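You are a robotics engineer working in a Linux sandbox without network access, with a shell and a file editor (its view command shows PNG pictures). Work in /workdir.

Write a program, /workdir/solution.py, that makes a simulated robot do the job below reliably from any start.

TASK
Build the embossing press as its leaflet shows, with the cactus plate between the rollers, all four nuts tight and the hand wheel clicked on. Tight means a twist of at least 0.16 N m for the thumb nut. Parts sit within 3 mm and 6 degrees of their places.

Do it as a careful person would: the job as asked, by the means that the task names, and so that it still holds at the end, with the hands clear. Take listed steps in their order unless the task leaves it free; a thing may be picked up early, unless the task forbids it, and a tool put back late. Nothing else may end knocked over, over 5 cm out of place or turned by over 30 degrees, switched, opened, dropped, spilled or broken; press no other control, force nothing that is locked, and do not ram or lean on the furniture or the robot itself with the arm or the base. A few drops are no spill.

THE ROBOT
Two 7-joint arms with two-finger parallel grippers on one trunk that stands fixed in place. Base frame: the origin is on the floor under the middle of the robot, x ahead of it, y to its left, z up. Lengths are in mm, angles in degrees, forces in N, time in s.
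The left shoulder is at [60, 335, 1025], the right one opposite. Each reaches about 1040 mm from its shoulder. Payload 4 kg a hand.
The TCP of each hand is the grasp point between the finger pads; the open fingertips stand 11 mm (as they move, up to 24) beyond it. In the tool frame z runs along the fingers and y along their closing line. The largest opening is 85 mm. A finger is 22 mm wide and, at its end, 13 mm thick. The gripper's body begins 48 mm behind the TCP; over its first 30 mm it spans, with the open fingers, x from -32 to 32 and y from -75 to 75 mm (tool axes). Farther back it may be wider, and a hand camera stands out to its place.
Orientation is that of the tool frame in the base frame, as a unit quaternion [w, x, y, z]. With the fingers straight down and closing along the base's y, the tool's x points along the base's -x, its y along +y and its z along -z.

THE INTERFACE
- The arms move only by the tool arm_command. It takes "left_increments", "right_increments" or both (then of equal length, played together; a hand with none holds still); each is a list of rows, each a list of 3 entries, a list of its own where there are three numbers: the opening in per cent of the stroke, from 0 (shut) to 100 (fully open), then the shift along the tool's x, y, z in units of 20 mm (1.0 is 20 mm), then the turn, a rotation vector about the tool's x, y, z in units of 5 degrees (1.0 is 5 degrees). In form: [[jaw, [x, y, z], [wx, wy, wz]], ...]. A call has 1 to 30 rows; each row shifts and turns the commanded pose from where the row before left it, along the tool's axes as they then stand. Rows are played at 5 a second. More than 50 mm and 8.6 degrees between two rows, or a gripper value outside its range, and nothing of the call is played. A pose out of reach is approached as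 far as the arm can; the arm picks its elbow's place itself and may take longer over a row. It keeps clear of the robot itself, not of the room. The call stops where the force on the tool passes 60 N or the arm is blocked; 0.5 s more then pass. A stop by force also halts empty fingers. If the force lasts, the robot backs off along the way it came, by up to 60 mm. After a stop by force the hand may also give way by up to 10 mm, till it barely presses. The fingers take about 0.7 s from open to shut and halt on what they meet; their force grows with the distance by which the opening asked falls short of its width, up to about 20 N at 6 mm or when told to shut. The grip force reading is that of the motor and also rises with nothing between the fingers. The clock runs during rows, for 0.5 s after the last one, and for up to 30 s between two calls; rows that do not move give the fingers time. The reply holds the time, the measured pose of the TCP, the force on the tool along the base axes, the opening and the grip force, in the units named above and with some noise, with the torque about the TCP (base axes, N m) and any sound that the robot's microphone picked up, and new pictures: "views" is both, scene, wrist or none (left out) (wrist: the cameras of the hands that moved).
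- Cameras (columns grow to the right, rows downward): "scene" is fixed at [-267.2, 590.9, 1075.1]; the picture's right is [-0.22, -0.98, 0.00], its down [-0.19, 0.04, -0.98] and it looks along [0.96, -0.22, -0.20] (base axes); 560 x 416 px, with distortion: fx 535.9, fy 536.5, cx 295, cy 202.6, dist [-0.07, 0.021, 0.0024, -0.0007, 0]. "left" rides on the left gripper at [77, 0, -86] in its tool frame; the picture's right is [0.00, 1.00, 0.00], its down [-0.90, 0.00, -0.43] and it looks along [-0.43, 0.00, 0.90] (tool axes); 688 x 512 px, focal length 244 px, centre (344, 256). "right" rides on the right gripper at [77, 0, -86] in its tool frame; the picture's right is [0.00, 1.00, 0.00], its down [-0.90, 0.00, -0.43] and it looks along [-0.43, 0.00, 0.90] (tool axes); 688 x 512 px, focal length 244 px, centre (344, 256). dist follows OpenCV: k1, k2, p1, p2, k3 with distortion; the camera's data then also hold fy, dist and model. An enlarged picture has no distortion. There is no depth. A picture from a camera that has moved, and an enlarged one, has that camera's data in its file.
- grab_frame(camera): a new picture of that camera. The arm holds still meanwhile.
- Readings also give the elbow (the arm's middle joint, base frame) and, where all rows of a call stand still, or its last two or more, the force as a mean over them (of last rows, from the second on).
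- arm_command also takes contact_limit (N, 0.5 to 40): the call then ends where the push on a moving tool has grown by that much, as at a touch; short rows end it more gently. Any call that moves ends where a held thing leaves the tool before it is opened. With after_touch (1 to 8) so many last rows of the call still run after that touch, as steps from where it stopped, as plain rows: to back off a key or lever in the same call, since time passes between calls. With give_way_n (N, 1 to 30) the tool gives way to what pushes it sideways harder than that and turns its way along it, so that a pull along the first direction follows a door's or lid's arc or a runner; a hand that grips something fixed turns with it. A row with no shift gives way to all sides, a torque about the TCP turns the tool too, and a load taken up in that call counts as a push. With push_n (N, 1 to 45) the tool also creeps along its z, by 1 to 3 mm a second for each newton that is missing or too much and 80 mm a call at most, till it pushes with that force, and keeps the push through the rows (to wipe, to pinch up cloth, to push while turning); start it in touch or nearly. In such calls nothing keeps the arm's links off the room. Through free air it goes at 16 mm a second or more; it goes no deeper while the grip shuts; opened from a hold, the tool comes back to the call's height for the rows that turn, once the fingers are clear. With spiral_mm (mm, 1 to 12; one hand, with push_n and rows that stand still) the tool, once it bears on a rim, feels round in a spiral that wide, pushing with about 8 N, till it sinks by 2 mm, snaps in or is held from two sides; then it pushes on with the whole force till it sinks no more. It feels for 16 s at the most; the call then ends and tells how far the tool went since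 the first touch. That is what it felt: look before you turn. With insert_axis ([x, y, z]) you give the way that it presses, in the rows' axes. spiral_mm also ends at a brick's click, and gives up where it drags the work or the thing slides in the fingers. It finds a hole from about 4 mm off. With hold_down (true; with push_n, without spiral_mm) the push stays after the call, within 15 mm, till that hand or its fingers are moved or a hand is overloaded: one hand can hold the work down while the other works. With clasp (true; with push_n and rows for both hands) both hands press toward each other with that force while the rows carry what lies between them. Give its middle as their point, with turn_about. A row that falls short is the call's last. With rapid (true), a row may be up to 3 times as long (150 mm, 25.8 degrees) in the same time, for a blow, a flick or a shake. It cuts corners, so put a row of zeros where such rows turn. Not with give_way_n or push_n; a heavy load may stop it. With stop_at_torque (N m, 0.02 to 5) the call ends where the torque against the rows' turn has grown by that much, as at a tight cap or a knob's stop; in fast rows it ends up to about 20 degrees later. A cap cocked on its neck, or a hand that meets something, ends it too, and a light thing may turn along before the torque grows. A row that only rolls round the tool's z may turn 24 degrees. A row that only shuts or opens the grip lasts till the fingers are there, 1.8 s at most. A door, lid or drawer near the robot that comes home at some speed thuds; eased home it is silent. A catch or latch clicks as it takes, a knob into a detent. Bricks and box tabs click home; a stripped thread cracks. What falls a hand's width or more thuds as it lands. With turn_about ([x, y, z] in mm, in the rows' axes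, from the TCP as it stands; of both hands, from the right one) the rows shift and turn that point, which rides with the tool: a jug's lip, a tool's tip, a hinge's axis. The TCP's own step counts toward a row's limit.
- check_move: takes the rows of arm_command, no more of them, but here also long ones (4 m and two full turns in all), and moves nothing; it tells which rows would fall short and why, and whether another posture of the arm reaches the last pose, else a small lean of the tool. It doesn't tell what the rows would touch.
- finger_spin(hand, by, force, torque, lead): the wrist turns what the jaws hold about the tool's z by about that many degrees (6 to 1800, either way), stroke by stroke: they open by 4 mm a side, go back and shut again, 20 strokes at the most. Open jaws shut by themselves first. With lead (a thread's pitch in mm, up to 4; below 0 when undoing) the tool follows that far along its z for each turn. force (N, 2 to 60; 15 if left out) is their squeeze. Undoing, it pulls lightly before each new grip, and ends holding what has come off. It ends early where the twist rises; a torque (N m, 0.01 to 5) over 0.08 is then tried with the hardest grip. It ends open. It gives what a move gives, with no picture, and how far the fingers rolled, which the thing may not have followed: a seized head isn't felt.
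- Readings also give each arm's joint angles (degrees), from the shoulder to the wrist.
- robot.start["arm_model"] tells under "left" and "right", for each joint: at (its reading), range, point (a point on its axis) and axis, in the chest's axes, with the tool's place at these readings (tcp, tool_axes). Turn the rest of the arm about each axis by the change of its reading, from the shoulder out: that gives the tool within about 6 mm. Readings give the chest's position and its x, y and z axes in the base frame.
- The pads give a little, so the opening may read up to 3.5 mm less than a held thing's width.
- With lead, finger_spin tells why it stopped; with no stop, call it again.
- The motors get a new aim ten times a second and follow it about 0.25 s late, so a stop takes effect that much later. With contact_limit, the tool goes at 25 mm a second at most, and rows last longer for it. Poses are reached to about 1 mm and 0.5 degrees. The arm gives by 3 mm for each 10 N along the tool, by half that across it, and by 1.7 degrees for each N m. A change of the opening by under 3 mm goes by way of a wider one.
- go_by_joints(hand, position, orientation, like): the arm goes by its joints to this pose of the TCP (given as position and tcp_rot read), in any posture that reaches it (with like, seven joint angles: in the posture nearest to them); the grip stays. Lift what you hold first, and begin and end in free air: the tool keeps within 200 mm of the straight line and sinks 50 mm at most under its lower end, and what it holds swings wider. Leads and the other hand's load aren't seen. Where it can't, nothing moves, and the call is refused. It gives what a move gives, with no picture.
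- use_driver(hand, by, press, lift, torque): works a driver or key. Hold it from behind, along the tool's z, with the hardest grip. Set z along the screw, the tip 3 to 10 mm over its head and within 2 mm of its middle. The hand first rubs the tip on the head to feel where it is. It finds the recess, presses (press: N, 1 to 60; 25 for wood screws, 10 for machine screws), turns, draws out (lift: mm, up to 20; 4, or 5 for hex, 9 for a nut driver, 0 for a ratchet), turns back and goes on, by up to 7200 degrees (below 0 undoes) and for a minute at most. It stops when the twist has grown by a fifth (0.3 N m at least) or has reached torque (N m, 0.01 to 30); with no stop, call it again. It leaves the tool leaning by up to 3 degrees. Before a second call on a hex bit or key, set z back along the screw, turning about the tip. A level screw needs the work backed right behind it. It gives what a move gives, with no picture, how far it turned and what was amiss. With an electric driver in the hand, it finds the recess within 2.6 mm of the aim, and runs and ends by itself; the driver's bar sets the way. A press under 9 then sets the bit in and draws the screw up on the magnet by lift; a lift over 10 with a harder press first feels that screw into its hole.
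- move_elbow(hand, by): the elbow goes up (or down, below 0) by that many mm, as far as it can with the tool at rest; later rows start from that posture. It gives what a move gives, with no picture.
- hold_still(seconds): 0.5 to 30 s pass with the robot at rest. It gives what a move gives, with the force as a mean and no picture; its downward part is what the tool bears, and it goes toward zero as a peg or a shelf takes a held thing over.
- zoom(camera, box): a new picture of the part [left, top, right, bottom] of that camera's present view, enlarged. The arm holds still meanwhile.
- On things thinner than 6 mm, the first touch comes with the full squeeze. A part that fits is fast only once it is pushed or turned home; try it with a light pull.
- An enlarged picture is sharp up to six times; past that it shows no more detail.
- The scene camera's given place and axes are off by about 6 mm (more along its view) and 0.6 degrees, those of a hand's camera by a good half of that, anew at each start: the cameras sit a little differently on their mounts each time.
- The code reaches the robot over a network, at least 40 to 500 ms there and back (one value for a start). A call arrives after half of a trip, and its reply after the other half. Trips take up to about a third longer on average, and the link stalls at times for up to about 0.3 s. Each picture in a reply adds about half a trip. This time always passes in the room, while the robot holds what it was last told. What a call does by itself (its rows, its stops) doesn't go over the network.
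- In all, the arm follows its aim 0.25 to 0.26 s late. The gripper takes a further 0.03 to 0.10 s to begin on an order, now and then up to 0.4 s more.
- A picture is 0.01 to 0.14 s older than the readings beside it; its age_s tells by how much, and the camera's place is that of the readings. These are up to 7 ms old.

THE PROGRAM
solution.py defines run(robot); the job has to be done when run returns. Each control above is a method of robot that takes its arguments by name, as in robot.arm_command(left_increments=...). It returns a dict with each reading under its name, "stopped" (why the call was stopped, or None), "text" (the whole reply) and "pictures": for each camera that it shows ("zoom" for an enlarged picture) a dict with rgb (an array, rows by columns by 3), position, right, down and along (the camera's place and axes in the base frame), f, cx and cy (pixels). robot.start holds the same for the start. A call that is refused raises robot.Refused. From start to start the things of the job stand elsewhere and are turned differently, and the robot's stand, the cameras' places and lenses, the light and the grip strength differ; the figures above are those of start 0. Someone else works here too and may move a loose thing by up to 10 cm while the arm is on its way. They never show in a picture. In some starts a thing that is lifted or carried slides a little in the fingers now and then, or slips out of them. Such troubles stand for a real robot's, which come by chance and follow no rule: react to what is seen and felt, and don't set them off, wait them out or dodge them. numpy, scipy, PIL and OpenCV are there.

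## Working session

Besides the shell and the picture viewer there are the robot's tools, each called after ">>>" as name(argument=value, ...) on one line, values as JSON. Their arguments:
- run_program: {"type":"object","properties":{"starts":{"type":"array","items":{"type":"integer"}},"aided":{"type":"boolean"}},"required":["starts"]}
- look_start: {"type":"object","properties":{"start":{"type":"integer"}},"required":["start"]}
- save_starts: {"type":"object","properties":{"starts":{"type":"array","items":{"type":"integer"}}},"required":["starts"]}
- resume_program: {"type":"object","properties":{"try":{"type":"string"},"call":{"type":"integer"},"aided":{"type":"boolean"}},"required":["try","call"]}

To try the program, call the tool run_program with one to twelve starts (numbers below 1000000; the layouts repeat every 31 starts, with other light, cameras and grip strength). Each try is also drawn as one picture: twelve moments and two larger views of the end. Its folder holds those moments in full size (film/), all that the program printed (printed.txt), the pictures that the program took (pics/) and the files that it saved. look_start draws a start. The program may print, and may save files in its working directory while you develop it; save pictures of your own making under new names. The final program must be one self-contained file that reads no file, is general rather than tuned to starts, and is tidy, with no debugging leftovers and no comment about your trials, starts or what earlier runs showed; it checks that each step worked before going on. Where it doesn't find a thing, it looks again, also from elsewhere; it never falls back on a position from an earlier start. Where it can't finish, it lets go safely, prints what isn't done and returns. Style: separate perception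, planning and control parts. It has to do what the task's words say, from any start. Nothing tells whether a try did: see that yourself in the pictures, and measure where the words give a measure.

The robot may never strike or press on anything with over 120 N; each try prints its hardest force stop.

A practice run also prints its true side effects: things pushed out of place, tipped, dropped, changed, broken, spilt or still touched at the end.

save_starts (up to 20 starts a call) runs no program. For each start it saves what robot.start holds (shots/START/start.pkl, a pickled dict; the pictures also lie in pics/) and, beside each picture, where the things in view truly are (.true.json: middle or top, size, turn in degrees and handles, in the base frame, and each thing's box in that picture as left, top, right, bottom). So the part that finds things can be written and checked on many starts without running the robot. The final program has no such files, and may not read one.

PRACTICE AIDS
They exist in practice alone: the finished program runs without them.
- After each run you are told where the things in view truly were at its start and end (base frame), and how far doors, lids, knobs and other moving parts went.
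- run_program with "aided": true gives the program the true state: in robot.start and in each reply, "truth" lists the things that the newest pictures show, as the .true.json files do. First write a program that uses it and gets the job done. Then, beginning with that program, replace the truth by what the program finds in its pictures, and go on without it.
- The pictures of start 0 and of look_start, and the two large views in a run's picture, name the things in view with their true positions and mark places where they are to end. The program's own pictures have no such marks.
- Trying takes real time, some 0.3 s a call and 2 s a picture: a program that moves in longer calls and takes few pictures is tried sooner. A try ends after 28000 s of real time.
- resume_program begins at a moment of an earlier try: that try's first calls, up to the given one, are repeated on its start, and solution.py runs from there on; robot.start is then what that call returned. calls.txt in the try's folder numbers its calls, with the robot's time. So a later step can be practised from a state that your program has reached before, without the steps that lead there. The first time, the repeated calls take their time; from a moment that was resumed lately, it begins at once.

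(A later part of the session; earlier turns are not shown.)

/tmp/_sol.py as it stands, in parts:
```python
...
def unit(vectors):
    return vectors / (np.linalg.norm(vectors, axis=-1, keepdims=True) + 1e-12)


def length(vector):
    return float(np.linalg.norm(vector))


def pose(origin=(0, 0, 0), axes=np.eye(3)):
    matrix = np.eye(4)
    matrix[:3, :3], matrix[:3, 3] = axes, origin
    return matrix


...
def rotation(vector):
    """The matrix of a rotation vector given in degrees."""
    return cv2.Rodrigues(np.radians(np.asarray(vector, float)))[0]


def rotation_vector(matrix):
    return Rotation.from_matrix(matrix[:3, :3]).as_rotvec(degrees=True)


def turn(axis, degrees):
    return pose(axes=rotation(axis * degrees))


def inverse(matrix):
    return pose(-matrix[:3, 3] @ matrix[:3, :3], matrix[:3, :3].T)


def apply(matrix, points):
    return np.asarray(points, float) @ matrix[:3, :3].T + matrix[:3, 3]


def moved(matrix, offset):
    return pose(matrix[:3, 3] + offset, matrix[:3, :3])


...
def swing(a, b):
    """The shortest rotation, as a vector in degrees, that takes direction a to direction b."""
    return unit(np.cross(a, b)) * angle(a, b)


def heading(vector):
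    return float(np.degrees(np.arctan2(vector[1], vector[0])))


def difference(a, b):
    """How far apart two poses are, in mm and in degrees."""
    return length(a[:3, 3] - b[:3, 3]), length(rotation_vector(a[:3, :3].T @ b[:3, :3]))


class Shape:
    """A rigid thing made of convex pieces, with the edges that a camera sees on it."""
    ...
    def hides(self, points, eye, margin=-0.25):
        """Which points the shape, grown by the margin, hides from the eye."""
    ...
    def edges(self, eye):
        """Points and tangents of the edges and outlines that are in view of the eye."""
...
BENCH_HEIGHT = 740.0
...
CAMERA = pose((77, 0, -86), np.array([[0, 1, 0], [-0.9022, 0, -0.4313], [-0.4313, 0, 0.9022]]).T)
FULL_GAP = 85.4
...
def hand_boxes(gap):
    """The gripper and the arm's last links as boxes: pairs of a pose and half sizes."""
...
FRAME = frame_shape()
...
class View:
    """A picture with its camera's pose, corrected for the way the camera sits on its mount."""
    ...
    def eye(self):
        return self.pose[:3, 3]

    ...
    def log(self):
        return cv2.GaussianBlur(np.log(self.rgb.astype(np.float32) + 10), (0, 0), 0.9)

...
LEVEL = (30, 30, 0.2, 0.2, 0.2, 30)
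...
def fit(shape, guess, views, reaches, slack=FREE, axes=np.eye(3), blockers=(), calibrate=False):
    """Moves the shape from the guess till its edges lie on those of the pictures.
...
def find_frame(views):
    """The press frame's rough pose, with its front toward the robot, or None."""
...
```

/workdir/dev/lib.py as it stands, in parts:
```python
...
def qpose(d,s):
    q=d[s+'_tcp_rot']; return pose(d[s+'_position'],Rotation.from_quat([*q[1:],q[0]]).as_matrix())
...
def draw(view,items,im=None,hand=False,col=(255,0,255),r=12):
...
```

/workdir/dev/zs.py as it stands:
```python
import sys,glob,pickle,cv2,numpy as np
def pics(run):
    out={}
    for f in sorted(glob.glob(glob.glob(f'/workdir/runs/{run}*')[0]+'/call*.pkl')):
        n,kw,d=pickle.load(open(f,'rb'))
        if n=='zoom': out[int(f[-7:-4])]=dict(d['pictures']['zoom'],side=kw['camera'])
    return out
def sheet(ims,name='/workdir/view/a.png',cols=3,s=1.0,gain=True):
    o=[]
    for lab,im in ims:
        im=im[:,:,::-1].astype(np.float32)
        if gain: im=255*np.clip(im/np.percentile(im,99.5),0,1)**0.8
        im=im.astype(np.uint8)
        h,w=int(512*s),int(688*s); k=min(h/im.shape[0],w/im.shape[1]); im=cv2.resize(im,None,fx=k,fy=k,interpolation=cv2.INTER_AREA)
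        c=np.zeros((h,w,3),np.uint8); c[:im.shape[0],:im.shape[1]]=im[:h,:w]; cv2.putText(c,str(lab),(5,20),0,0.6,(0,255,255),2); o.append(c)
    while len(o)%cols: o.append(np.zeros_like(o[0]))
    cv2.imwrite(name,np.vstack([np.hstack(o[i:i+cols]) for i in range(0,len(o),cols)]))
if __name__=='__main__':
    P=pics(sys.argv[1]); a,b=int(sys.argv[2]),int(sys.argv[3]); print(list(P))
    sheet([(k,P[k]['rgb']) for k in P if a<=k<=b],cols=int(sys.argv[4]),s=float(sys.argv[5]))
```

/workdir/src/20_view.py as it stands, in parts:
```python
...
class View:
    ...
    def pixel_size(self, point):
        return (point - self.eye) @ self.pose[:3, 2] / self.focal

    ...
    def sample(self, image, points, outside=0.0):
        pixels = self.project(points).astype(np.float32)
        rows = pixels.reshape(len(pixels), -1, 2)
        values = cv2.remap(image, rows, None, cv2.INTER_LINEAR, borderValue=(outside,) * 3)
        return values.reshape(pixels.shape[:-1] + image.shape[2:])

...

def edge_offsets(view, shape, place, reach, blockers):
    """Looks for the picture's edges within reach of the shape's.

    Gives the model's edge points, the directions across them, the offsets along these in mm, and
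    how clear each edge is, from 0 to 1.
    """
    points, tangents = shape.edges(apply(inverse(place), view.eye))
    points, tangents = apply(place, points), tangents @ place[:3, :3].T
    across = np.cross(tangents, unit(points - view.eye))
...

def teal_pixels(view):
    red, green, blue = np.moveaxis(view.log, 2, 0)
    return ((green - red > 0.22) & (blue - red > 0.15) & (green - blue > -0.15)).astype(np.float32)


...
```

```bash
cd /workdir; cat > src/40_planning.py <<'E'


# ======================================================================================
# Planning: reach, clearance and paths
# ======================================================================================

SHOULDERS = {"left": np.array([60.0, 335.0, 1025.0]), "right": np.array([60.0, -335.0, 1025.0])}
UPPER_ARM, FOREARM, HAND = 421.0, 314.4, 309.5
JOINT_RADIUS = 65.0


def pointing(direction, camera_side):
    """The tool's axes with the fingers along a direction and the camera toward a side."""
    y = unit(np.cross(direction, camera_side))
    return np.array([np.cross(y, direction), y, direction]).T


def level(azimuth):
    return rotation(azimuth * Z)[:, 0]


class Posture:
    """How an arm stands, elbow up, with its tool at a pose."""

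    def __init__(self, side, tool):
        self.wrist = tool[:3, 3] - HAND * tool[:3, 2]
        span = self.wrist - SHOULDERS[side]
        self.stretch = length(span)
        along = (UPPER_ARM ** 2 - FOREARM ** 2 + self.stretch ** 2) / (2 * self.stretch)
        up = unit(Z - unit(span) * unit(span)[2])
        self.elbow = SHOULDERS[side] + along * unit(span) + np.sqrt(max(UPPER_ARM ** 2 - along ** 2, 0)) * up
        forearm = unit(self.wrist - self.elbow) @ tool[:3, :3]
        self.bend = float(np.degrees(np.arccos(forearm[2])))
        self.roll = -heading(forearm)

    @property
    def spare(self):
        """How far the arm is from its nearest limit; below 0 the pose is out of reach."""
        return min((718 - self.stretch) / 2, (self.stretch - 290) / 2, 111 - self.bend, self.bend - 20,
                   160 - abs(self.roll))


class Obstacles:
    """What a hand has to keep clear of: surface points of things, and the walls as planes."""

    def __init__(self, clouds, walls):
        self.points = np.vstack([np.zeros((0, 3)), *clouds])
        self.walls = np.array(walls)

    def from_boxes(self, boxes, tool, limit):
        """The least distance from boxes, given in the tool's axes, to a thing or a wall."""
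        places, halves = (np.array(column) for column in zip(*boxes))
        centres, axes = places[:, :3, 3], places[:, :3, :3]
        normals = self.walls[:, :3] @ tool[:3, :3]
        gaps = (self.walls[:, :3] @ tool[:3, 3] + self.walls[:, 3] + centres @ normals.T
                - (abs(normals @ axes) * halves[:, None]).sum(2))
        extents = (abs(axes) * halves[:, None]).sum(2) + limit
        local = apply(inverse(tool), self.points)
        local = local[((local > (centres - extents).min(0)) & (local < (centres + extents).max(0))).all(1)]
        beyond = abs((local - centres[:, None]) @ axes) - halves[:, None]
        distances = np.linalg.norm(np.maximum(beyond, 0), axis=2) + np.minimum(beyond.max(2), 0)
        return float(min(gaps.min() - 4, distances.min(initial=limit)))

    def from_arm(self, side, tool):
        """The least distance from the wrist and the elbow to a wall, less a margin for the elbow's drift."""
        posture = Posture(side, tool)
        joints = np.array([posture.wrist, posture.elbow]) @ self.walls[:, :3].T + self.walls[:, 3]
        return float((joints.min(1) - JOINT_RADIUS - [5, 25]).min())

    def clearance(self, side, tool, boxes, limit=15.0):
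        return min(self.from_arm(side, tool), self.from_boxes(boxes, tool, limit))


def interpolate(start, goal, twist_turns=0, stride=40.0, arc=8.0):
    """Evenly spaced poses from start to goal: the fingers swing the short way while the hand rolls."""
    tilt = swing(start[:3, 2], goal[:3, 2])
    twist = heading((rotation(tilt) @ start[:3, :3]).T @ goal[:3, 0]) + 360 * twist_turns
    travel = goal[:3, 3] - start[:3, 3]
    count = int(np.ceil(max(1, length(travel) / stride, np.hypot(twist, length(tilt)) / arc)))
    return [pose(start[:3, 3] + share * travel,
                 rotation(share * tilt) @ start[:3, :3] @ rotation(share * twist * Z))
            for share in np.arange(1, count + 1) / count]


def straight(side, start, roll, goal, stride=40.0):
    """A straight way that rolls the hand in the direction which keeps the wrist within its range."""
    tilt = swing(start[:3, 2], goal[:3, 2])
    twist = heading((rotation(tilt) @ start[:3, :3]).T @ goal[:3, 0])
    return interpolate(start, goal, round((Posture(side, goal).roll - roll - twist) / 360), stride)


def plan_path(side, start, roll, goal, boxes, obstacles, hub, margin=10.0, stride=40.0):
    """The lowest of a few simple ways between two poses that keeps clear, as a list of poses, or None."""
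    def lifted(tool, height):
        return moved(tool, max(0.0, height - tool[2, 3]) * Z)

    def routes():
        yield []
        lowest = min(start[2, 3], goal[2, 3])
        for height in lowest + np.array([30, 70, 120, 180, 250]):
            yield [lifted(start, height), lifted(goal, height)]
            for axes in (start[:3, :3], goal[:3, :3]):
                yield [lifted(start, height), pose((*hub[:2], height), axes), lifted(goal, height)]
            turns = [pose((*hub[:2], height), tool[:3, :3]) for tool in (start, goal)]
            yield [lifted(start, height), *turns, lifted(goal, height)]
            yield [*turns]

    def passable(tool):
        posture = Posture(side, tool)
        return (posture.stretch < 724 and posture.stretch > 270 and posture.bend < 114
                and obstacles.clearance(side, tool, boxes) >= needed)

    needed = min([margin] + [obstacles.clearance(side, tool, boxes) - 1.5 for tool in (start, goal)])
    for stops in routes():
        if any(abs(Posture(side, stop).roll) > 168 and difference(stop, start)[1] > 1 for stop in stops):
            continue
        path, here, here_roll = [], start, roll
        for stop in [*stops, goal]:
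            if max(difference(here, stop)) > 0.01:
                path += straight(side, here, here_roll, stop, stride)
                here, here_roll = stop, Posture(side, stop).roll
        checked = [tool for a, b in itertools.pairwise([start, *path]) for tool in interpolate(a, b, stride=20)]
        if all(passable(tool) for tool in checked[::4] + checked):
            return path
    return None


def viewpoints(side, target, distance, directions, obstacles, wish, elevations=(25, 12, 38)):
    """Tool poses from which the hand's camera sees the target, the most fitting first.

    Directions run from the camera to the target. An elevation is the angle at which the target then
    stands above the middle of the picture, where the fingers don't hide it. wish rates a tool pose.
    """
    found = []
    for (rank, direction), azimuth, elevation in itertools.product(enumerate(directions), range(0, 360, 20), elevations):
        axes = pointing(direction, level(azimuth)) @ rotation((25.5 - elevation) * Y)
        tool = pose(target - distance * direction - axes @ CAMERA[:3, 3], axes)
        spare = Posture(side, tool).spare
        if spare > 3:
            found.append((wish(tool) + 10 * rank + 2 * max(0, 15 - spare), len(found), tool))
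    boxes = hand_boxes(FULL_GAP)
    for _, _, tool in sorted(found):
        if obstacles.clearance(side, tool, boxes, 25) >= 20 and tool[2, 3] > BENCH_HEIGHT + 50:
            yield tool


def parking_poses(side, obstacles):
    """Poses that keep an idle arm out of the other's way, the most fitting first."""
    outward = 1 if side == "left" else -1
    rated = []
    for azimuth in range(-70, 41, 10):
        direction = level(outward * azimuth)
        tool = pose(SHOULDERS[side] + 290 * direction + 60 * Z, pointing(-Z, direction))
        room = min(obstacles.clearance(side, tool, hand_boxes(FULL_GAP), 110), 110)
        rated.append((-room - 0.2 * azimuth, azimuth, tool))
    return [tool for _, _, tool in sorted(rated)]
E
cat > src/60_arm.py <<'E'


# ======================================================================================
# Control: one arm
# ======================================================================================

class Trouble(Exception):
    """A step didn't go as planned."""


def tool_pose(reply, side):
    w, x, y, z = reply[side + "_tcp_rot"]
    return pose(reply[side + "_position"], Rotation.from_quat([x, y, z, w]).as_matrix())


class Arm:
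    """Moves one arm, keeps track of where it was told to be, and takes its pictures."""

    def __init__(self, robot, side):
        self.robot, self.side = robot, side
        self.mount = np.eye(4)
        self.opening = FULL_GAP
        self.read(robot.start)
        self.aim = self.tool

    def read(self, reply):
        self.reply = reply
        self.tool = tool_pose(reply, self.side)
        self.gap = reply[self.side + "_finger_gap"]
        self.force = np.array(reply[self.side + "_force"])
        self.roll = reply[self.side + "_joint angles"][6] * (1 if self.side == "left" else -1)

    def play(self, poses, opening=None, **options):
        """Runs through the poses; tells whether the last one was reached without a stop."""
        if opening is not None:
            self.opening = float(np.clip(opening, 0, FULL_GAP))
        steps = [inverse(a) @ b for a, b in itertools.pairwise([self.aim, *poses])]
        rows = [[100 * self.opening / FULL_GAP, (step[:3, 3] / 20).tolist(), (rotation_vector(step) / 5).tolist()]
                for step in steps]
        for first in range(0, len(rows), 30):
            self.read(self.robot.arm_command(**{self.side + "_increments": rows[first:first + 30]}, **options))
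            self.aim = poses[first:first + 30][-1]
            if self.reply["stopped"] or any(words in self.reply["text"] for words in ("out of reach", "measured one")):
                self.aim = self.tool
                return False
        return True

    def move(self, goal, stride=40.0, **options):
        return self.play(interpolate(self.aim, goal, stride=stride), **options)

    def view(self, picture):
        return View(picture, self.tool, self.gap, self.mount)

    def zoom(self, points):
        """An enlarged picture that takes in the points, as far as the camera sees them."""
        local = apply(inverse(self.tool @ CAMERA @ self.mount), points)
        size = np.array([688, 512])
        pixels = np.clip(local[:, :2] / np.maximum(local[:, 2:], 1) * 244.3 + size / 2, 0, size)
        low, high = pixels.min(0), pixels.max(0)
        half = size * np.clip(((high - low) / size).max(), 1 / 6, 1) / 2
        centre = np.clip((low + high) / 2, half, size - half)
        box = [int(round(value)) for value in (*(centre - half), *(centre + half))]
        return self.view(self.robot.zoom(camera=self.side, box=box)["pictures"]["zoom"])
E
cat > dev/log.py <<'E'


import pickle as _pk, time as _tm, traceback as _tb, builtins as _bi, sys as _sys
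class _Log:
    def __init__(s,robot):
        s._r=robot; s.start=robot.start; s.Refused=robot.Refused; s._n=0
        _pk.dump(('start',{},robot.start),open('call000.pkl','wb'))
    def __getattr__(s,name):
        def f(**kw):
            t=_tm.time(); d=getattr(s._r,name)(**kw); s._n+=1
            k={a:(b if 'increments' not in a else len(b)) for a,b in kw.items()}
            side=kw.get('hand') or next((a.split('_')[0] for a in kw if 'increments' in a),None)
            extra=[l for l in d['text'].split('\n') if not l.startswith(('left_','right_','t:','chest','joints allow')) and 'joints allow' not in l]
            rd=f"{d[side+'_position']} F{d[side+'_force']} T{d[side+'_torque']} gap {d[side+'_finger_gap']} j7 {d[side+'_joint angles'][6]} j6 {d[side+'_joint angles'][5]}" if side and side+'_position' in d else ''
            if name=='zoom': extra=[]; k={}
            note(f'#{s._n} {name} {k} t={d.get("t")} r{_tm.time()-t:.1f} {rd} {" | ".join(extra)}')
            q=dict(d)
            if q.get('pictures'): q['pictures']={c:dict(p,rgb=cv2.imencode('.jpg',p['rgb'],[1,98,cv2.IMWRITE_JPEG_SAMPLING_FACTOR,0x111111])[1]) for c,p in q['pictures'].items()}
            _pk.dump((name,kw,q),open(f'call{s._n:03d}.pkl','wb'))
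            return d
        return f
_f=None
def note(*a):
    global _f
    if _f is None: _f=open('log.txt','w')
    with np.printoptions(precision=2,suppress=True,linewidth=200): print(*a,file=_f,flush=True)
def show(T): return np.r_[T[:3,3],Rotation.from_matrix(T[:3,:3]).as_euler('ZYX',degrees=True)].round(2)
_run=run
def run(robot):
    t=_tm.time()
    try: _run(_Log(robot))
    except Exception:
        note(_tb.format_exc()); print(_tb.format_exc()[-600:])
    note('real',_tm.time()-t,'cpu',_tm.process_time())
E
cat > dev/build.py <<'E'
import glob,sys,re
src=''.join(open(f).read() for f in sorted(glob.glob('/workdir/src/*.py')))
if sys.argv[1:]==['final']:
    src=''.join(l for l in src.splitlines(True) if not l.lstrip().startswith('note('))
else:
    for f in sys.argv[1:]: src+='\n\n'+open(f).read()
    src+=open('/workdir/dev/log.py').read()
open('/workdir/solution.py','w').write(src); compile(src,'solution.py','exec'); print(len(src.splitlines()),'lines')
E
cat >> dev/lib.py <<'E'
def note(*a): pass
def calls(run):
    out={}
    for f in sorted(glob.glob(glob.glob(f'/workdir/runs/{run}*')[0]+'/call*.pkl')):
        n,kw,d=pickle.load(open(f,'rb'))
        for p in (d.get('pictures') or {}).values():
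            if p['rgb'].ndim<3: p['rgb']=cv2.imdecode(p['rgb'],1)
        out[int(f.split('call')[-1][:-4])]=(n,kw,d)
    return out
def views(run,mounts={}):
    out={}
    for i,(n,kw,d) in calls(run).items():
        if 'left_position' in d: last=d
        if n in('zoom','grab_frame') and kw['camera']!='scene':
            s=kw['camera']; v=View(list(d['pictures'].values())[0],qpose(last,s),last[s+'_finger_gap'],mounts.get(s,np.eye(4))); v.side=s; v.tool=qpose(last,s); out[i]=v
    return out
E
cat > /tmp/exp1.py <<'E'
def run(robot):
    arms={s:Arm(robot,s) for s in SHOULDERS}
    V=[arms[s].view(robot.start['pictures'][s]) for s in arms]+[View(robot.start['pictures']['scene'])]
    F=find_frame(V)
    F=max((fit(FRAME,F@turn(Z,a),[v],(8,5,3,2),LEVEL) for a in (-3,0,3) for v in V[:2]),key=lambda f:f.support*min(f.count,300)).place
    walls=[np.array(w)@inverse(F) for w in ([-1,0,0,395],[0,-1,0,362])]
    back=Shape(15).box((-900,400),(110,360),(0,270),'x',False); left=Shape(15).box((-900,-340),(-100,110),(0,130),'x',False)
    ob=Obstacles([apply(F,s.cloud) for s in (FRAME,back,left)],walls)
    main=min(arms,key=lambda s:length(SHOULDERS[s]-F[:3,3])); A=arms[main]; B=arms['left' if main=='right' else 'right']
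    hub=apply(F,(0,-60,0))
    def go(a,goals):
        for g in itertools.islice(goals,6):
            p=plan_path(a.side,a.aim,a.roll,g,hand_boxes(FULL_GAP),ob,hub)
            if p is not None:
                P=Posture(a.side,g); note('go',show(inverse(F)@g),len(p),P.stretch,P.bend,P.roll); return a.play(p)
        note('no path')
    go(B,iter(parking_poses(B.side,ob)))
    C=apply(F,(0,0,40))
    go(A,viewpoints(main,C,230,[-Z],ob,lambda t:abs(Posture(main,t).roll)))
    rng=np.random.default_rng(0); base=A.aim; rec=[]
    for i in range(28):
        k=i//7
        d=rng.normal(size=3)*[.7,5,3,25][k]; d[2]=abs(d[2])
        A.move(moved(base,d),**({'contact_limit':5} if k==2 else {}))
        A.zoom(apply(F,FRAME.corners)); rec.append(A.aim)
    _pk.dump((F,rec),open('rec.pkl','wb'))
E
python3 dev/build.py /tmp/exp1.py
```

```text
783 lines
```

>>> run_program(starts=[4,5])

```text
start 4: the program ran to its end; ended at 41 s after 58 calls; force stops 0; side effects: none; picture: runs/011_start4/film.png
truly, at the start (base frame, mm): brass bearing block middle [692.0, 274.0, 756.0], turned -64.0 degrees; brass bearing block middle [562.0, 258.0, 756.0], turned 105.0 degrees; brass bearing block middle [659.0, 175.0, 756.0], turned 24.0 degrees; brass bearing block middle [712.0, 142.0, 756.0], turned -141.0 degrees; steel roller middle [368.0, 541.0, 761.0], turned -36.0 degrees; black roller middle [320.0, 587.0, 761.0], turned -36.0 degrees; cactus embossing plate middle [571.0, 486.0, 759.0], turned 131.0 degrees; feed table middle [450.0, 758.0, 750.0], turned -109.0 degrees; yellow cap bar middle [877.0, 343.0, 745.0], turned 58.0 degrees; feed table middle [596.0, 338.0, 748.0], turned -138.0 degrees; yellow cap bar middle [302.0, 672.0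, 745.0], turned 31.0 degrees; thumb nut middle [325.0, 759.0, 747.0], turned 52.0 degrees; thumb nut middle [377.0, 671.0, 747.0], turned 28.0 degrees; thumb nut middle [414.0, 768.0, 750.0], turned 51.0 degrees; thumb nut middle [427.0, 712.0, 747.0], turned 44.0 degrees; red hand wheel middle [749.0, 232.0, 771.0], turned -42.0 degrees
truly, at the end (base frame, mm): brass bearing block middle [692.0, 274.0, 756.0], turned -64.0 degrees; brass bearing block middle [562.0, 258.0, 756.0], turned 105.0 degrees; brass bearing block middle [659.0, 175.0, 756.0], turned 24.0 degrees; brass bearing block middle [712.0, 142.0, 756.0], turned -141.0 degrees; steel roller middle [368.0, 541.0, 761.0], turned -36.0 degrees; black roller middle [320.0, 587.0, 761.0], turned -36.0 degrees; cactus embossing plate middle [571.0, 486.0, 759.0], turned 131.0 degrees; feed table middle [450.0, 758.0, 750.0], turned -109.0 degrees; yellow cap bar middle [877.0, 343.0, 745.0], turned 58.0 degrees; feed table middle [596.0, 338.0, 748.0], turned -138.0 degrees; yellow cap bar middle [302.0, 672.0, 745.0], turned 31.0 degrees; thumb nut middle [325.0, 759.0, 747.0], turned 52.0 degrees; thumb nut middle [377.0, 671.0, 747.0], turned 28.0 degrees; thumb nut middle [414.0, 768.0, 750.0], turned 51.0 degrees; thumb nut middle [427.0, 712.0, 747.0], turned 44.0 degrees; red hand wheel middle [749.0, 232.0, 771.0], turned -42.0 degrees

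start 5: the program ran to its end; ended at 49 s after 58 calls; force stops 0; side effects: none; picture: runs/011_start5/film.png
truly, at the start (base frame, mm): brass bearing block middle [289.0, -633.0, 756.0], turned 51.0 degrees; brass bearing block middle [346.0, -788.0, 756.0], turned 116.0 degrees; brass bearing block middle [221.0, -571.0, 756.0], turned 6.0 degrees; brass bearing block middle [398.0, -582.0, 756.0], turned -173.0 degrees; steel roller middle [552.0, -287.0, 761.0], turned -138.0 degrees; black roller middle [608.0, -250.0, 761.0], turned -138.0 degrees; cactus embossing plate middle [525.0, -534.0, 759.0], turned -136.0 degrees; feed table middle [410.0, -362.0, 743.0], turned -129.0 degrees; yellow cap bar middle [190.0, -656.0, 745.0], turned -73.0 degrees; feed table middle [407.0, -764.0, 743.0], turned 136.0 degrees; yellow cap bar middle [555.0, -428.0, 745.0], turned -136.0 degrees; thumb nut middle [665.0, -360.0, 747.0], turned -47.0 degrees; thumb nut middle [700.0, -311.0, 747.0], turned -25.0 degrees; thumb nut middle [813.0, -390.0, 747.0], turned -41.0 degrees; thumb nut middle [758.0, -326.0, 747.0], turned 106.0 degrees; red hand wheel middle [323.0, -709.0, 771.0], turned -143.0 degrees
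truly, at the end (base frame, mm): brass bearing block middle [289.0, -633.0, 756.0], turned 51.0 degrees; brass bearing block middle [346.0, -788.0, 756.0], turned 116.0 degrees; brass bearing block middle [221.0, -571.0, 756.0], turned 6.0 degrees; brass bearing block middle [398.0, -582.0, 756.0], turned -173.0 degrees; steel roller middle [552.0, -287.0, 761.0], turned -138.0 degrees; black roller middle [608.0, -250.0, 761.0], turned -138.0 degrees; cactus embossing plate middle [525.0, -534.0, 759.0], turned -136.0 degrees; feed table middle [410.0, -362.0, 743.0], turned -129.0 degrees; yellow cap bar middle [190.0, -656.0, 745.0], turned -73.0 degrees; feed table middle [407.0, -764.0, 743.0], turned 136.0 degrees; yellow cap bar middle [555.0, -428.0, 745.0], turned -136.0 degrees; thumb nut middle [665.0, -360.0, 747.0], turned -47.0 degrees; thumb nut middle [700.0, -311.0, 747.0], turned -25.0 degrees; thumb nut middle [813.0, -390.0, 747.0], turned -41.0 degrees; thumb nut middle [758.0, -326.0, 747.0], turned 106.0 degrees; red hand wheel middle [323.0, -709.0, 771.0], turned -143.0 degrees
```

```bash
cd /workdir; ls -la --time-style=full-iso runs/011_start4/call00[01].pkl runs/011_start5/call00[01].pkl | cut -c30-; head -6 runs/011_start4/log.txt | cut -c1-250; sed -n '34,37p' runs/011_start4/log.txt | cut -c1-300; tail -1 runs/011_start[45]/log.txt; cat > /tmp/t4.py <<'E'
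import sys; sys.path.insert(0,'/workdir/dev')
from lib import *
for run in ('011_start4','011_start5'):
    V=list(views(run).values()); F,aims=pickle.load(open(f'/workdir/runs/{run}/rec.pkl','rb'))
    E=[];R=[];G=[];S=[]
    for v,a in zip(V,aims):
        f=max((fit(FRAME,moved(F,[x,y,0]),[v],(6,4,2,1,.7,.7),(30,30,30,1,1,3)) for x,y in((0,0),(4,0),(-4,0),(0,4),(0,-4))),key=lambda f:f.support)
        # frame origin as seen in the camera, carried by the aimed / read / given pose
        q=inverse(v.pose)@f.place; c=apply(q,(0,0,50)); S.append(f.support)
        E.append(np.r_[apply(a@CAMERA,c),rotation_vector(a@CAMERA@q@inverse(F))]); R.append(np.r_[apply(v.tool@CAMERA,c),rotation_vector(v.tool@CAMERA@q@inverse(F))]); G.append(np.r_[apply(v.pose,c),rotation_vector(f.place@inverse(F))])
    E,R,G=[np.array(x)-np.mean(x,0) for x in (E,R,G)]
    if run[-1]=='4':
        for e,r in zip(E,R): print(e,r)
    print('support',np.min(S),np.mean(S))
    for k in range(4): print(k,'aim',E[7*k:7*k+7].std(0),'read',R[7*k:7*k+7].std(0),'given',G[7*k:7*k+7].std(0)[:3])
E
python3 /tmp/t4.py
```

```text
167 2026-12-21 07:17:02.285671888 +0000 runs/011_start4/call000.pkl
126 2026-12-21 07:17:10.416686521 +0000 runs/011_start4/call001.pkl
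167 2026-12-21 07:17:02.825671888 +0000 runs/011_start5/call000.pkl
954 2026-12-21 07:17:12.387689844 +0000 runs/011_start5/call001.pkl
go [ 214.26 -536.86  346.58   95.46    0.13  179.92] 17 469.71294425425407 80.66209558308685 -4.0796675263362435e-15
#1 arm_command {'right_increments': 17} t=7.4 r4.8 [246.2, -113.8, 1084.7] F[0.4, -0.7, -0.5] T[-0.01, -0.02, 0.0] gap 85.2 j7 0.4 j6 80.6 
go [-39.23 -84.97 202.82  65.43  12.57 179.86] 21 456.7883820007876 68.08227946431191 -8.440032239253
#2 arm_command {'left_increments': 21} t=12.4 r3.8 [389.5, 386.6, 939.9] F[-0.1, 0.7, 0.0] T[-0.04, 0.02, 0.08] gap 84.7 j7 -29.9 j6 70.9 
#3 arm_command {'left_increments': 1} t=13.1 r0.6 [389.2, 386.6, 942.2] F[0.4, -0.3, 0.9] T[0.0, 0.01, -0.03] gap 84.7 j7 -29.9 j6 71.0 
#4 zoom {} t=None r1.4  
#32 zoom {} t=None r0.9  
#33 arm_command {'left_increments': 1, 'contact_limit': 5} t=27.4 r0.8 [390.5, 390.5, 946.9] F[0.4, -0.5, -0.4] T[-0.02, 0.02, -0.02] gap 84.7 j7 -29.1 j6 71.9 
#34 zoom {} t=None r0.9  
#35 arm_command {'left_increments': 1, 'contact_limit': 5} t=28.5 r0.7 [397.0, 389.1, 942.3] F[-0.3, 0.0, 0.0] T[0.01, 0.02, -0.01] gap 84.7 j7 -29.7 j6 71.6 
[ 2.44 -2.69 -0.77  0.5   1.34  0.05] [ 1.77 -2.21 -0.24  0.5   1.31  0.03]
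[ 0.16  0.41  0.69 -0.47 -0.55  0.15] [ 0.11 -0.01  1.11 -0.47 -0.58  0.14]
[-0.94  1.6   1.67 -1.03 -0.86  0.12] [-1.22  0.94  1.95 -1.03 -0.88  0.1 ]
[-0.49  0.38  0.61 -0.64 -0.72  0.16] [-1.47  0.01 -0.25 -0.64 -0.75  0.14]
[-0.27  0.37  0.41 -0.56 -0.67  0.14] [-1.11  0.61  1.7  -0.57 -0.7   0.12]
[-0.16  0.48  1.06 -0.64 -0.65  0.14] [-0.91  0.96  0.91 -0.64 -0.68  0.12]
[ 0.37 -0.04  0.4  -0.49 -0.65  0.12] [ 0.3   0.33  1.09 -0.49 -0.67  0.11]
[-0.82  0.77  1.88 -1.12 -0.95  0.15] [-0.01  1.06  1.81 -1.14 -0.87  0.13]
[-1.32  1.36  2.03 -1.37 -1.13  0.13] [-1.11  0.8   1.29 -1.38 -1.16  0.11]
[-0.34 -0.02  0.68 -0.64 -0.57  0.02] [-0.39  0.75  0.64 -0.64 -0.6   0.  ]
[-0.73  1.16  0.23 -0.53 -0.52  0.04] [-0.25  0.69  0.6  -0.53 -0.55  0.02]
[ 0.23  0.05 -0.52  0.12  0.06  0.21] [0.54 0.02 1.   0.1  0.15 0.19]
[-0.33  0.91 -0.36 -0.46 -0.42  0.03] [-0.03 -0.47 -0.51 -0.46 -0.45  0.01]
[-1.35  0.1   0.33 -0.81 -1.    0.18] [-0.63  1.6   1.66 -0.7  -1.    0.15]
[-1.13  1.02 -3.62  1.49  1.95 -0.33] [ 0.35  1.02 -4.12  1.47  2.03 -0.35]
[-1.17  0.86  0.91 -0.69 -0.76  0.16] [ 0.49  0.76  0.72 -0.69 -0.79  0.14]
[-1.09  0.85 -2.11  1.16  1.58 -0.26] [ 0.42 -0.25 -2.28  1.14  1.66 -0.28]
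[-1.5   1.32 -1.95  0.46  0.89 -0.12] [-1.49  0.7  -1.52  0.57  0.88 -0.15]
[ 1.33 -1.81 -3.09  0.3   0.08 -0.3 ] [ 1.91 -3.13 -3.81  0.29  0.05 -0.32]
[-1.08  0.8  -2.84  1.03  1.46 -0.19] [-1.53 -0.36 -2.06  1.03  1.43 -0.22]
[-1.52  2.37  1.42 -1.27 -1.26  0.11] [-1.77  1.17  2.46 -1.27 -1.29  0.09]
[-2.52  2.04 -1.42  0.22  0.51 -0.13] [-1.22  0.86 -1.6   0.22  0.48 -0.15]
[ 2.9  -2.44 -2.42  1.    0.12 -0.04] [ 2.31 -2.04 -2.03  0.85  0.29 -0.05]
[ 0.81 -0.42 12.29  2.18  0.08  0.63] [-0.2   1.05 10.81  2.08  0.03  0.73]
[ 2.95 -2.83  2.78  0.44  0.45  0.14] [ 2.49 -1.4   0.64  0.42  0.53  0.12]
[ 1.65 -1.93 -5.68  0.8   1.21 -0.57] [ 0.61  0.06 -5.93  0.71  1.05 -0.58]
[ 4.48 -3.92 -0.93  0.81  0.27 -0.53] [ 2.9  -3.83 -3.14  0.81  0.49 -0.2 ]
[-0.58 -0.77 -1.66  0.21  0.72 -0.22] [-0.86  0.32 -0.9   0.47  0.62 -0.15]
support 0.5504356745750751 0.6211982716145685
0 aim [1.01 1.22 0.69 0.43 0.71 0.03] read [1.07 1.01 0.8  0.43 0.71 0.03] given [0.54 0.95 0.75]
1 aim [0.53 0.53 0.93 0.45 0.38 0.07] read [0.48 0.63 0.73 0.44 0.4  0.07] given [0.28 0.55 0.68]
2 aim [0.92 1.17 1.84 0.93 1.15 0.18] read [1.28 1.39 2.19 0.93 1.18 0.18] given [0.76 0.66 1.65]
3 aim [2.2  1.81 5.36 0.63 0.37 0.38] read [1.58 1.66 4.92 0.57 0.29 0.37] given [1.26 1.66 5.47]
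support 0.4713573185399578 0.5867629200806659
0 aim [1.82 1.94 0.85 0.19 0.37 0.17] read [1.72 1.94 1.25 0.19 0.41 0.17] given [1.54 1.79 1.31]
1 aim [2.17 2.05 2.36 0.31 0.64 0.2 ] read [2.51 2.59 2.28 0.29 0.63 0.19] given [2.13 1.69 2.18]
2 aim [1.73 1.82 4.81 0.64 0.83 0.33] read [2.3  2.09 4.76 0.62 0.86 0.32] given [1.7  1.78 4.5 ]
3 aim [2.5  2.17 3.9  0.66 0.76 0.14] read [2.1  1.89 3.68 0.65 0.81 0.15] given [2.16 1.88 3.51]tail: option used in invalid context -- 1
```

```bash
cd /workdir; cat > /tmp/t5.py <<'E'
import sys; sys.path.insert(0,'/workdir/dev')
from lib import *
ims=[]
for run in ('011_start4','011_start5'):
    V=list(views(run).values()); F,aims=pickle.load(open(f'/workdir/runs/{run}/rec.pkl','rb'))
    v=V[0]; ims.append((0,draw(v,[(FRAME,F)],hand=True)))
    t=time.time(); f=fit(FRAME,F,[v],(10,10,7,7,5,4,3,2,1,.7,.7),(30,30,30,.5,.5,3)); print(f.support,f.count,show(F),show(f.place),time.time()-t)
    ims.append((0,draw(v,[(FRAME,f.place)],hand=True)))
sheet(ims,cols=2,gain=False)
E
python3 /tmp/t5.py
```

```text
0.7744507693017556 122 [478.9  417.36 739.94 -45.46   0.1    0.12] [484.73 411.52 732.98 -45.35  -0.54   0.21] 0.0809938907623291
0.7326407953443003 132 [ 445.99 -455.66  740.1  -135.14    0.05    0.02] [ 453.81 -446.53  748.01 -135.21   -0.43    0.34] 0.0794820785522461
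```

View /workdir/view/a.png

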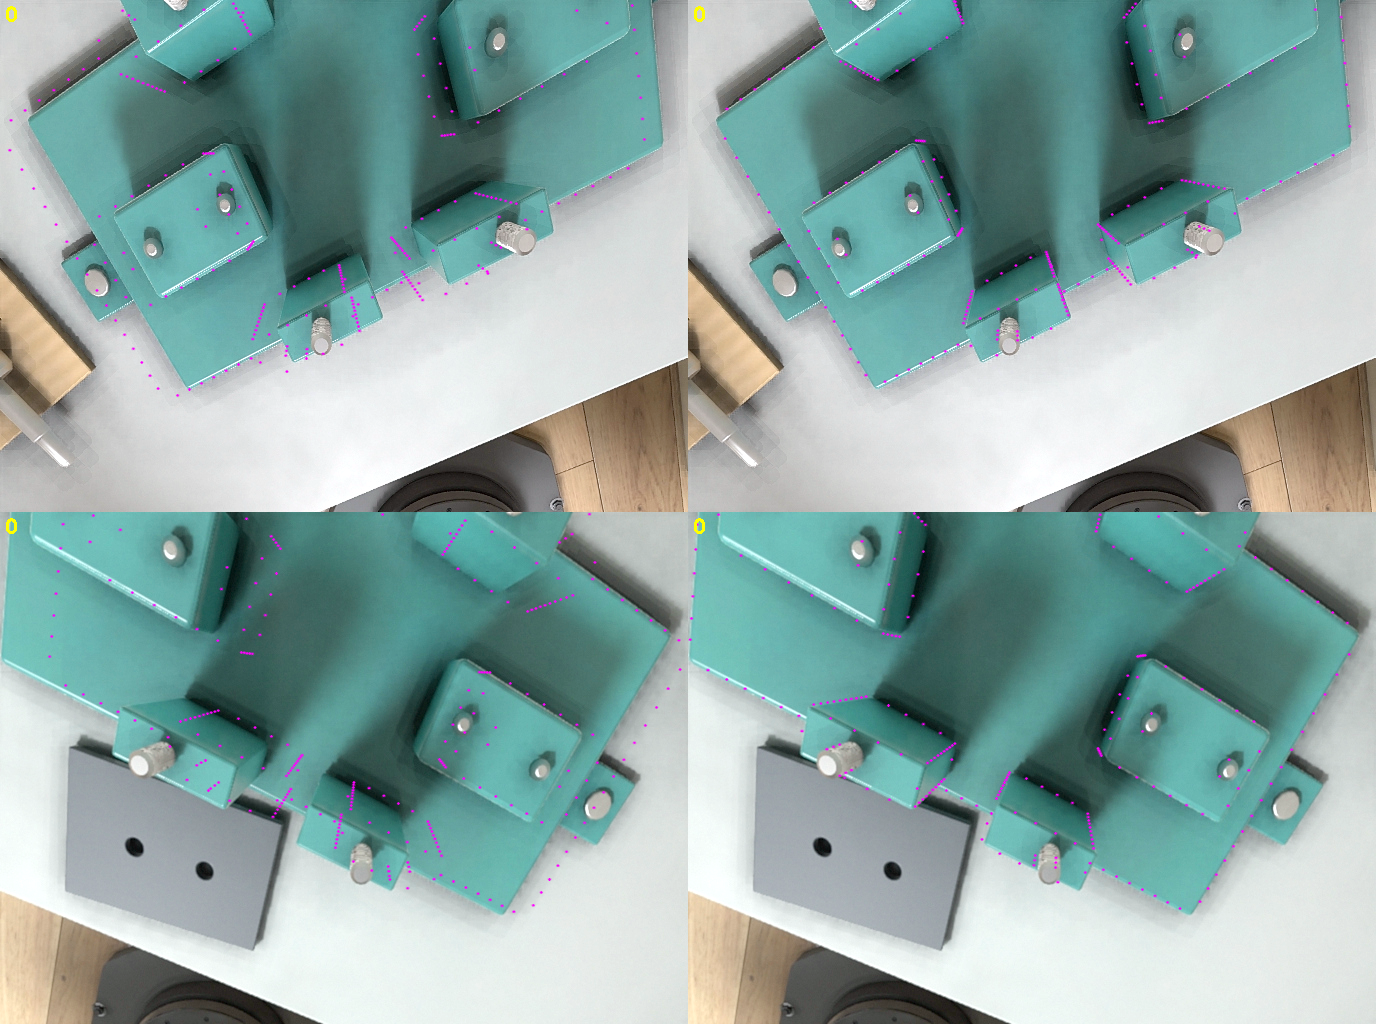

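```bash
cd /workdir; python3 - <<'E'
s=open('src/20_view.py').read()
a=s.index('def edge_offsets'); b=s.index('def teal_pixels')
new='''SEARCH = np.linspace(-1, 1, 41)


def edge_candidates(view, shape, place, reach, blockers):
    """Looks for the picture's edges across each of the shape's, within reach.

    Gives the shape's edge points, the directions across them and, for each step of the search, the
    offset in mm of the edge found there and its clarity, which is 0 where there is none.
    """
    points, tangents = shape.edges(apply(inverse(place), view.eye))
    points, tangents = apply(place, points), tangents @ place[:3, :3].T
    across = np.cross(tangents, unit(points - view.eye))
    keep = np.linalg.norm(across, axis=1) > 0.25
    if keep.any():
        keep &= view.sample(view.clear, points) > 0.99
    for other, other_place in blockers:
        local = inverse(other_place)
        keep &= ~other.hides(apply(local, points), apply(local, view.eye), margin=0.3)
    points, tangents, across = points[keep], tangents[keep], unit(across[keep])
    if not len(points):
        return points, across, *np.zeros((2, 0, len(SEARCH)))

    pixel = max(view.pixel_size(place[:3, 3]), 0.12)
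    step = max(reach, 4 * pixel) * (SEARCH[1] - SEARCH[0])
    span = max(1, round(1.2 * pixel / step))
    steps = np.arange(-21 - span, 22 + span) * step
    sideways = np.array([-1, 0, 1]) * min(2 * pixel, shape.spacing / 3)
    grid = (points[:, None, None] + steps[None, :, None, None] * across[:, None, None]
            + sideways[None, None, :, None] * tangents[:, None, None])
    profile = view.sample(view.log, grid, np.nan).mean(2)
    contrast = np.nan_to_num(np.linalg.norm(profile[:, 2 * span:] - profile[:, :-2 * span], axis=2))
    before, top, after = contrast[:, :-2], contrast[:, 1:-1], contrast[:, 2:]
    offsets = steps[span + 1:-span - 1] + step * np.clip((before - after) / (2 * (before - 2 * top + after) - 1e-9), -1, 1)
    strength = np.maximum(top - 0.04, 0) * ((top > before) & (top >= after))
    return points, across, offsets, strength / (strength + 0.2)


@dataclass
class Fit:
    place: np.ndarray
    support: float
    count: int
    mount: np.ndarray


READING_SLACK = np.array([0.7, 0.7, 0.7, 0.05, 0.05, 0.05])
MOUNT_SLACK = np.array([3.0, 3.0, 4.0, 0.7, 0.7, 0.7])
FREE = (30, 30, 30, 30, 30, 30)
LEVEL = (30, 30, 0.2, 0.2, 0.2, 30)


def nudge(state):
    return pose(state[:3], rotation(state[3:]))


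def likelihoods(offsets, clarity, expected, width):
    return clarity * np.exp(-0.5 * ((offsets - expected[:, None]) / width[:, None]) ** 2)


def vote(rows, offsets, clarity, slack, reach, noise):
    """The shift of the shape, within reach and slack, that brings most of its edges onto the picture's."""
    width = np.maximum(reach / 8, noise)
    stations = np.linspace(-reach, reach, 17)
    table = np.array([likelihoods(offsets, clarity, np.full(len(rows), s), width).max(1) for s in stations])
    trials = np.array(list(itertools.product(*[stations[2:-2] if s > reach / 2 else [0.0] for s in slack[:3]])))
    expected = np.round(trials @ rows[:, :3].T * 8 / reach).astype(int) + 8
    votes = table[np.clip(expected, 0, 16), np.arange(len(rows))].sum(1)
    return trials[(votes * (1 - 0.05 * np.linalg.norm(trials, axis=1) / reach)).argmax()]


def fit(shape, guess, views, reaches, slack=FREE, axes=np.eye(3), blockers=(), calibrate=False):
    """Moves the shape from the guess till its edges lie on those of the pictures.

    The slack tells how far, in mm and degrees along the given axes, the guess may be off. With
    several views each camera's pose may give within the noise of its reading; with calibrate, the
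    seat of the camera on its mount is found too. The support is the share of edges that were found.
    """
    def jacobian(points, across, origin, frame):
        return np.hstack([across @ frame, np.radians(np.cross(points - origin, across) @ frame)])

    def placed():
        return pose(guess[:3, 3] + axes @ state[0, :3], rotation(axes @ state[0, 3:]) @ guess[:3, :3])

    slacks = np.array([slack, MOUNT_SLACK if calibrate else [1e-3] * 6]
                      + [READING_SLACK if len(views) > 1 else [1e-3] * 6] * len(views), float)
    stiffness, state = slacks.ravel() ** -2, np.zeros(slacks.shape)
    support, count = 0.0, 0
    for stage, reach in enumerate(reaches):
        place, terms = placed(), []
        for k, view in enumerate(views):
            recorded = view.pose
            view.pose = recorded @ nudge(state[1] + state[2 + k])
            points, across, offsets, clarity = edge_candidates(view, shape, place, reach, blockers)
            rows = np.zeros((len(points), *state.shape))
            rows[:, 0] = jacobian(points, across, place[:3, 3], axes)
            rows[:, 1] = rows[:, 2 + k] = -jacobian(points, across, view.eye, view.pose[:3, :3])
            noise = np.full(len(points), max(0.35, 0.8 * view.pixel_size(place[:3, 3])))
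            terms.append((rows.reshape(len(points), state.size), offsets, clarity, noise))
            view.pose = recorded
        rows, offsets, clarity, noise = (np.concatenate(column) for column in zip(*terms))
        step, count = np.zeros(state.size), len(rows)
        if stage == 0 and reach > 2 and count:
            step[:3] = vote(rows, offsets, clarity, slack, reach, noise)
        for share in (0.35, 0.3, 0.25, 0.2, 0.15, 0.12):
            width = np.maximum(share * reach, noise)
            shares = likelihoods(offsets, clarity ** 2, rows @ step, width)
            total = shares.sum(1) + 1e-9
            weights = total / (total + 0.05) / width ** 2
            step = np.linalg.solve(rows.T @ (rows * weights[:, None]) + np.diag(stiffness),
                                   rows.T @ (weights * (shares * offsets).sum(1) / total) - stiffness * state.ravel())
        state += step.reshape(state.shape)
        found = likelihoods(offsets, np.minimum(3 * clarity, 1), rows @ step, 1.3 * noise)
        support = found.max(1, initial=0).sum() / (count + 3)
    return Fit(placed(), float(support), count, nudge(state[1]))


'''
open('src/20_view.py','w').write(s[:a]+new+s[b:])
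s=open('src/40_planning.py').read()
s=s.replace("elevations=(25, 12, 38)","elevations=(15, 25, 5)")
open('src/40_planning.py','w').write(s)
E
python3 /tmp/t5.py; sed -i 's/f=max((fit.*/f=fit(FRAME,F,[v],(14,7,4,2,1,1),(30,30,30,1,1,3)); F=f.place/' /tmp/t4.py;  sed -i 's/@inverse(F)/@inverse(F0)/g; s/    E=\[\];/    F0=F;E=[];/' /tmp/t4.py; python3 /tmp/t4.py
```

```text
0.7967788734925585 137 [478.9  417.36 739.94 -45.46   0.1    0.12] [484.7  411.12 733.56 -45.28  -0.08  -0.06] 0.10803890228271484
0.7265274642737923 144 [ 445.99 -455.66  740.1  -135.14    0.05    0.02] [ 453.53 -446.46  748.18 -135.19   -0.31    0.05] 0.10709095001220703
[ 0.14 -0.64 -0.36  0.17  0.1  -0.03] [-0.53 -0.16  0.17  0.17  0.07 -0.05]
[ 0.45  0.26 -0.5   0.04  0.09  0.  ] [ 0.41 -0.17 -0.08  0.04  0.06 -0.02]
[-0.01  0.4  -0.25  0.17  0.05 -0.02] [-0.3  -0.27  0.03  0.17  0.02 -0.04]
[ 0.07 -0.15 -0.72  0.08  0.08 -0.01] [-0.92 -0.53 -1.58  0.08  0.05 -0.03]
[ 0.28 -0.13 -0.8   0.11  0.08 -0.01] [-0.57  0.11  0.5   0.11  0.05 -0.03]
[ 0.34  0.01 -0.34  0.06  0.04 -0.01] [-0.42  0.48 -0.49  0.05  0.01 -0.03]
[ 0.75 -0.35 -0.72  0.1   0.08 -0.04] [ 0.69  0.01 -0.03  0.1   0.05 -0.06]
[ 0.11 -0.41 -0.38  0.06  0.05 -0.02] [ 0.91 -0.14 -0.45  0.04  0.13 -0.04]
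[-0.04 -0.27 -0.3   0.12  0.08 -0.04] [ 0.17 -0.85 -1.03  0.11  0.05 -0.06]
[ 0.07 -0.35 -0.14  0.15  0.12 -0.04] [ 0.01  0.41 -0.17  0.15  0.09 -0.06]
[-0.43  0.97 -0.4   0.15  0.11 -0.03] [ 0.05  0.5  -0.03  0.15  0.08 -0.05]
[-0.52  0.92 -1.44  0.15  0.05 -0.03] [-0.21  0.88  0.07  0.13  0.14 -0.05]
[-0.06  0.76 -1.03  0.09  0.13 -0.05] [ 0.24 -0.62 -1.18  0.09  0.1  -0.07]
[-0.77 -0.34 -0.32 -0.12 -0.14  0.12] [-0.05  1.16  1.01 -0.01 -0.15  0.09]
[-0.69  0.67 -0.61  0.2   0.03 -0.06] [ 0.79  0.67 -1.1   0.18  0.11 -0.08]
[-0.57  0.2  -0.39  0.11  0.12 -0.05] [ 1.08  0.1  -0.59  0.11  0.09 -0.07]
[-0.54  0.43  0.74  0.12 -0.01  0.01] [ 0.96 -0.66  0.58  0.1   0.07 -0.01]
[-0.43  0.29 -0.15  0.06  0.11  0.01] [-0.42 -0.33  0.27  0.17  0.1  -0.03]
[-1.    0.57  0.49  0.16  0.06 -0.03] [-0.41 -0.73 -0.23  0.16  0.03 -0.05]
[-0.75  0.56 -0.31  0.09  0.03  0.02] [-1.2  -0.59  0.48  0.08 -0.    0.  ]
[-0.06  0.99 -0.24  0.01  0.04  0.01] [-0.32 -0.22  0.8   0.01  0.01 -0.01]
[-0.88  0.55 -0.35  0.1   0.23 -0.04] [ 0.42 -0.64 -0.53  0.1   0.2  -0.06]
[-0.09  0.6   0.66  0.57 -0.63  0.06] [-0.67  1.02  1.05  0.42 -0.45  0.05]
[ 0.4  -0.96  3.91 -0.91 -0.46  0.06] [-0.6   0.47  2.45 -1.01 -0.5   0.17]
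[ 1.21 -0.79  3.03 -0.23 -0.4   0.18] [ 0.75  0.64  0.88 -0.25 -0.31  0.16]
[ 1.59 -1.79  0.41 -0.55 -0.02 -0.05] [ 0.55  0.22  0.17 -0.64 -0.18 -0.06]
[ 1.25 -0.81  1.27 -0.26  0.11  0.04] [-0.33 -0.7  -0.93 -0.26  0.32  0.38]
[ 0.19 -1.19 -0.78 -0.81 -0.12  0.03] [-0.08 -0.08 -0.03 -0.56 -0.22  0.1 ]
support 0.6822899930999154 0.8008289868169454
0 aim [0.24 0.33 0.2  0.05 0.02 0.01] read [0.53 0.29 0.62 0.05 0.02 0.01] given [0.64 0.57 0.3 ]
1 aim [0.31 0.61 0.44 0.09 0.09 0.05] read [0.33 0.7  0.68 0.06 0.09 0.05] given [0.45 0.29 0.05]
2 aim [0.27 0.24 0.46 0.06 0.04 0.03] read [0.81 0.46 0.64 0.06 0.04 0.03] given [0.54 0.94 0.67]
3 aim [0.81 0.82 1.6  0.48 0.29 0.07] read [0.53 0.6  1.05 0.44 0.29 0.14] given [0.61 0.47 1.6 ]
support 0.7164224151701254 0.7451827629337983
0 aim [0.21 0.29 0.44 0.04 0.03 0.02] read [0.57 0.47 0.41 0.05 0.04 0.02] given [0.55 0.37 0.81]
1 aim [0.48 0.52 0.49 0.14 0.12 0.06] read [0.36 0.83 0.97 0.11 0.14 0.06] given [0.36 0.86 0.68]
2 aim [0.48 0.38 0.48 0.14 0.1  0.06] read [0.62 0.41 0.46 0.14 0.07 0.06] given [0.44 0.77 0.47]
3 aim [0.41 0.3  1.43 0.41 0.39 0.11] read [0.51 0.81 1.06 0.39 0.4  0.13] given [0.65 0.85 1.59]
```

```bash
cd /workdir; cat > /tmp/exp2.py <<'E'
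ZONES=[((0,10),(140,160)),((260,-20),(150,120)),((290,190),(120,140)),((-240,-20),(130,120)),((-300,190),(120,150))]
def run(robot):
    arms={s:Arm(robot,s) for s in SHOULDERS}
    V=[arms[s].view(robot.start['pictures'][s]) for s in arms]+[View(robot.start['pictures']['scene'])]
    F=find_frame(V)
    F=max((fit(FRAME,F@turn(Z,a),[v],(10,5,3,2),LEVEL) for a in (-3,0,3) for v in V[:2]),key=lambda f:f.support*min(f.count,300)).place
    walls=[np.array(w)@inverse(F) for w in ([-1,0,0,395],[0,-1,0,362])]
    back=Shape(15).box((-900,400),(130,360),(0,265),'x',False); left=Shape(15).box((-900,-340),(-100,110),(0,130),'x',False)
    ob=Obstacles([apply(F,s.cloud) for s in (FRAME,back,left)],walls)
    main=min(arms,key=lambda s:length(SHOULDERS[s]-F[:3,3])); A=arms[main]; B=arms['left' if main=='right' else 'right']
    hub=apply(F,(0,-60,0)); rec={}
    def go(a,goals):
        for g in itertools.islice(goals,6):
            p=plan_path(a.side,a.aim,a.roll,g,hand_boxes(FULL_GAP),ob,hub)
            if p is not None:
                P=Posture(a.side,g); note('go',show(inverse(F)@g),len(p),P.stretch,P.bend,P.roll); a.play(p); return True
        note('no path'); return False
    def dirs(a,target,slants):
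        out=unit((target-SHOULDERS[a.side])*[1,1,0])
        return [rotation(s*np.cross(out,Z))@-Z for s in slants]
    def calibrate(a):
        C=apply(F,(0,0,40)); vs=[]; ids=[]
        for roll,lean in ((-90,(15,15)),(0,(0,-5)),(90,(-15,15)),(0,(0,30))):
            ds=[rotation(F[:3,:3]@[lean[1],lean[0],0])@d for d in dirs(a,C,(0,15,30))]
            if go(a,viewpoints(a.side,C,250,ds,ob,lambda t:abs(Posture(a.side,t).roll-roll)/3)):
                vs.append(a.zoom(apply(F,FRAME.corners))); ids.append(robot._n)
        rec['cal'+a.side]=ids
    go(B,iter(parking_poses(B.side,ob)))
    calibrate(A)
    todo=[]
    for a in (A,B):
        for k,(c,h) in enumerate(ZONES):
            if k in rec: continue
            C=apply(F,(*c,0))
            if go(a,viewpoints(a.side,C,390,dirs(a,C,(0,10,20,28)),ob,lambda t:difference(t,a.aim)[1]/6,(20,10))):
                a.zoom(apply(F,[(c[0]+s*h[0],c[1]+t*h[1],0) for s in SIGNS for t in SIGNS])); rec[k]=robot._n
                if k in (0,4,2): robot.grab_frame(camera=a.side)
        if all(k in rec for k in range(5)) or a is B: break
        go(A,iter(parking_poses(A.side,ob))); calibrate(B)
    _pk.dump((F,rec),open('rec.pkl','wb')); print(rec)
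E
python3 dev/build.py /tmp/exp2.py
```

```text
814 lines
```

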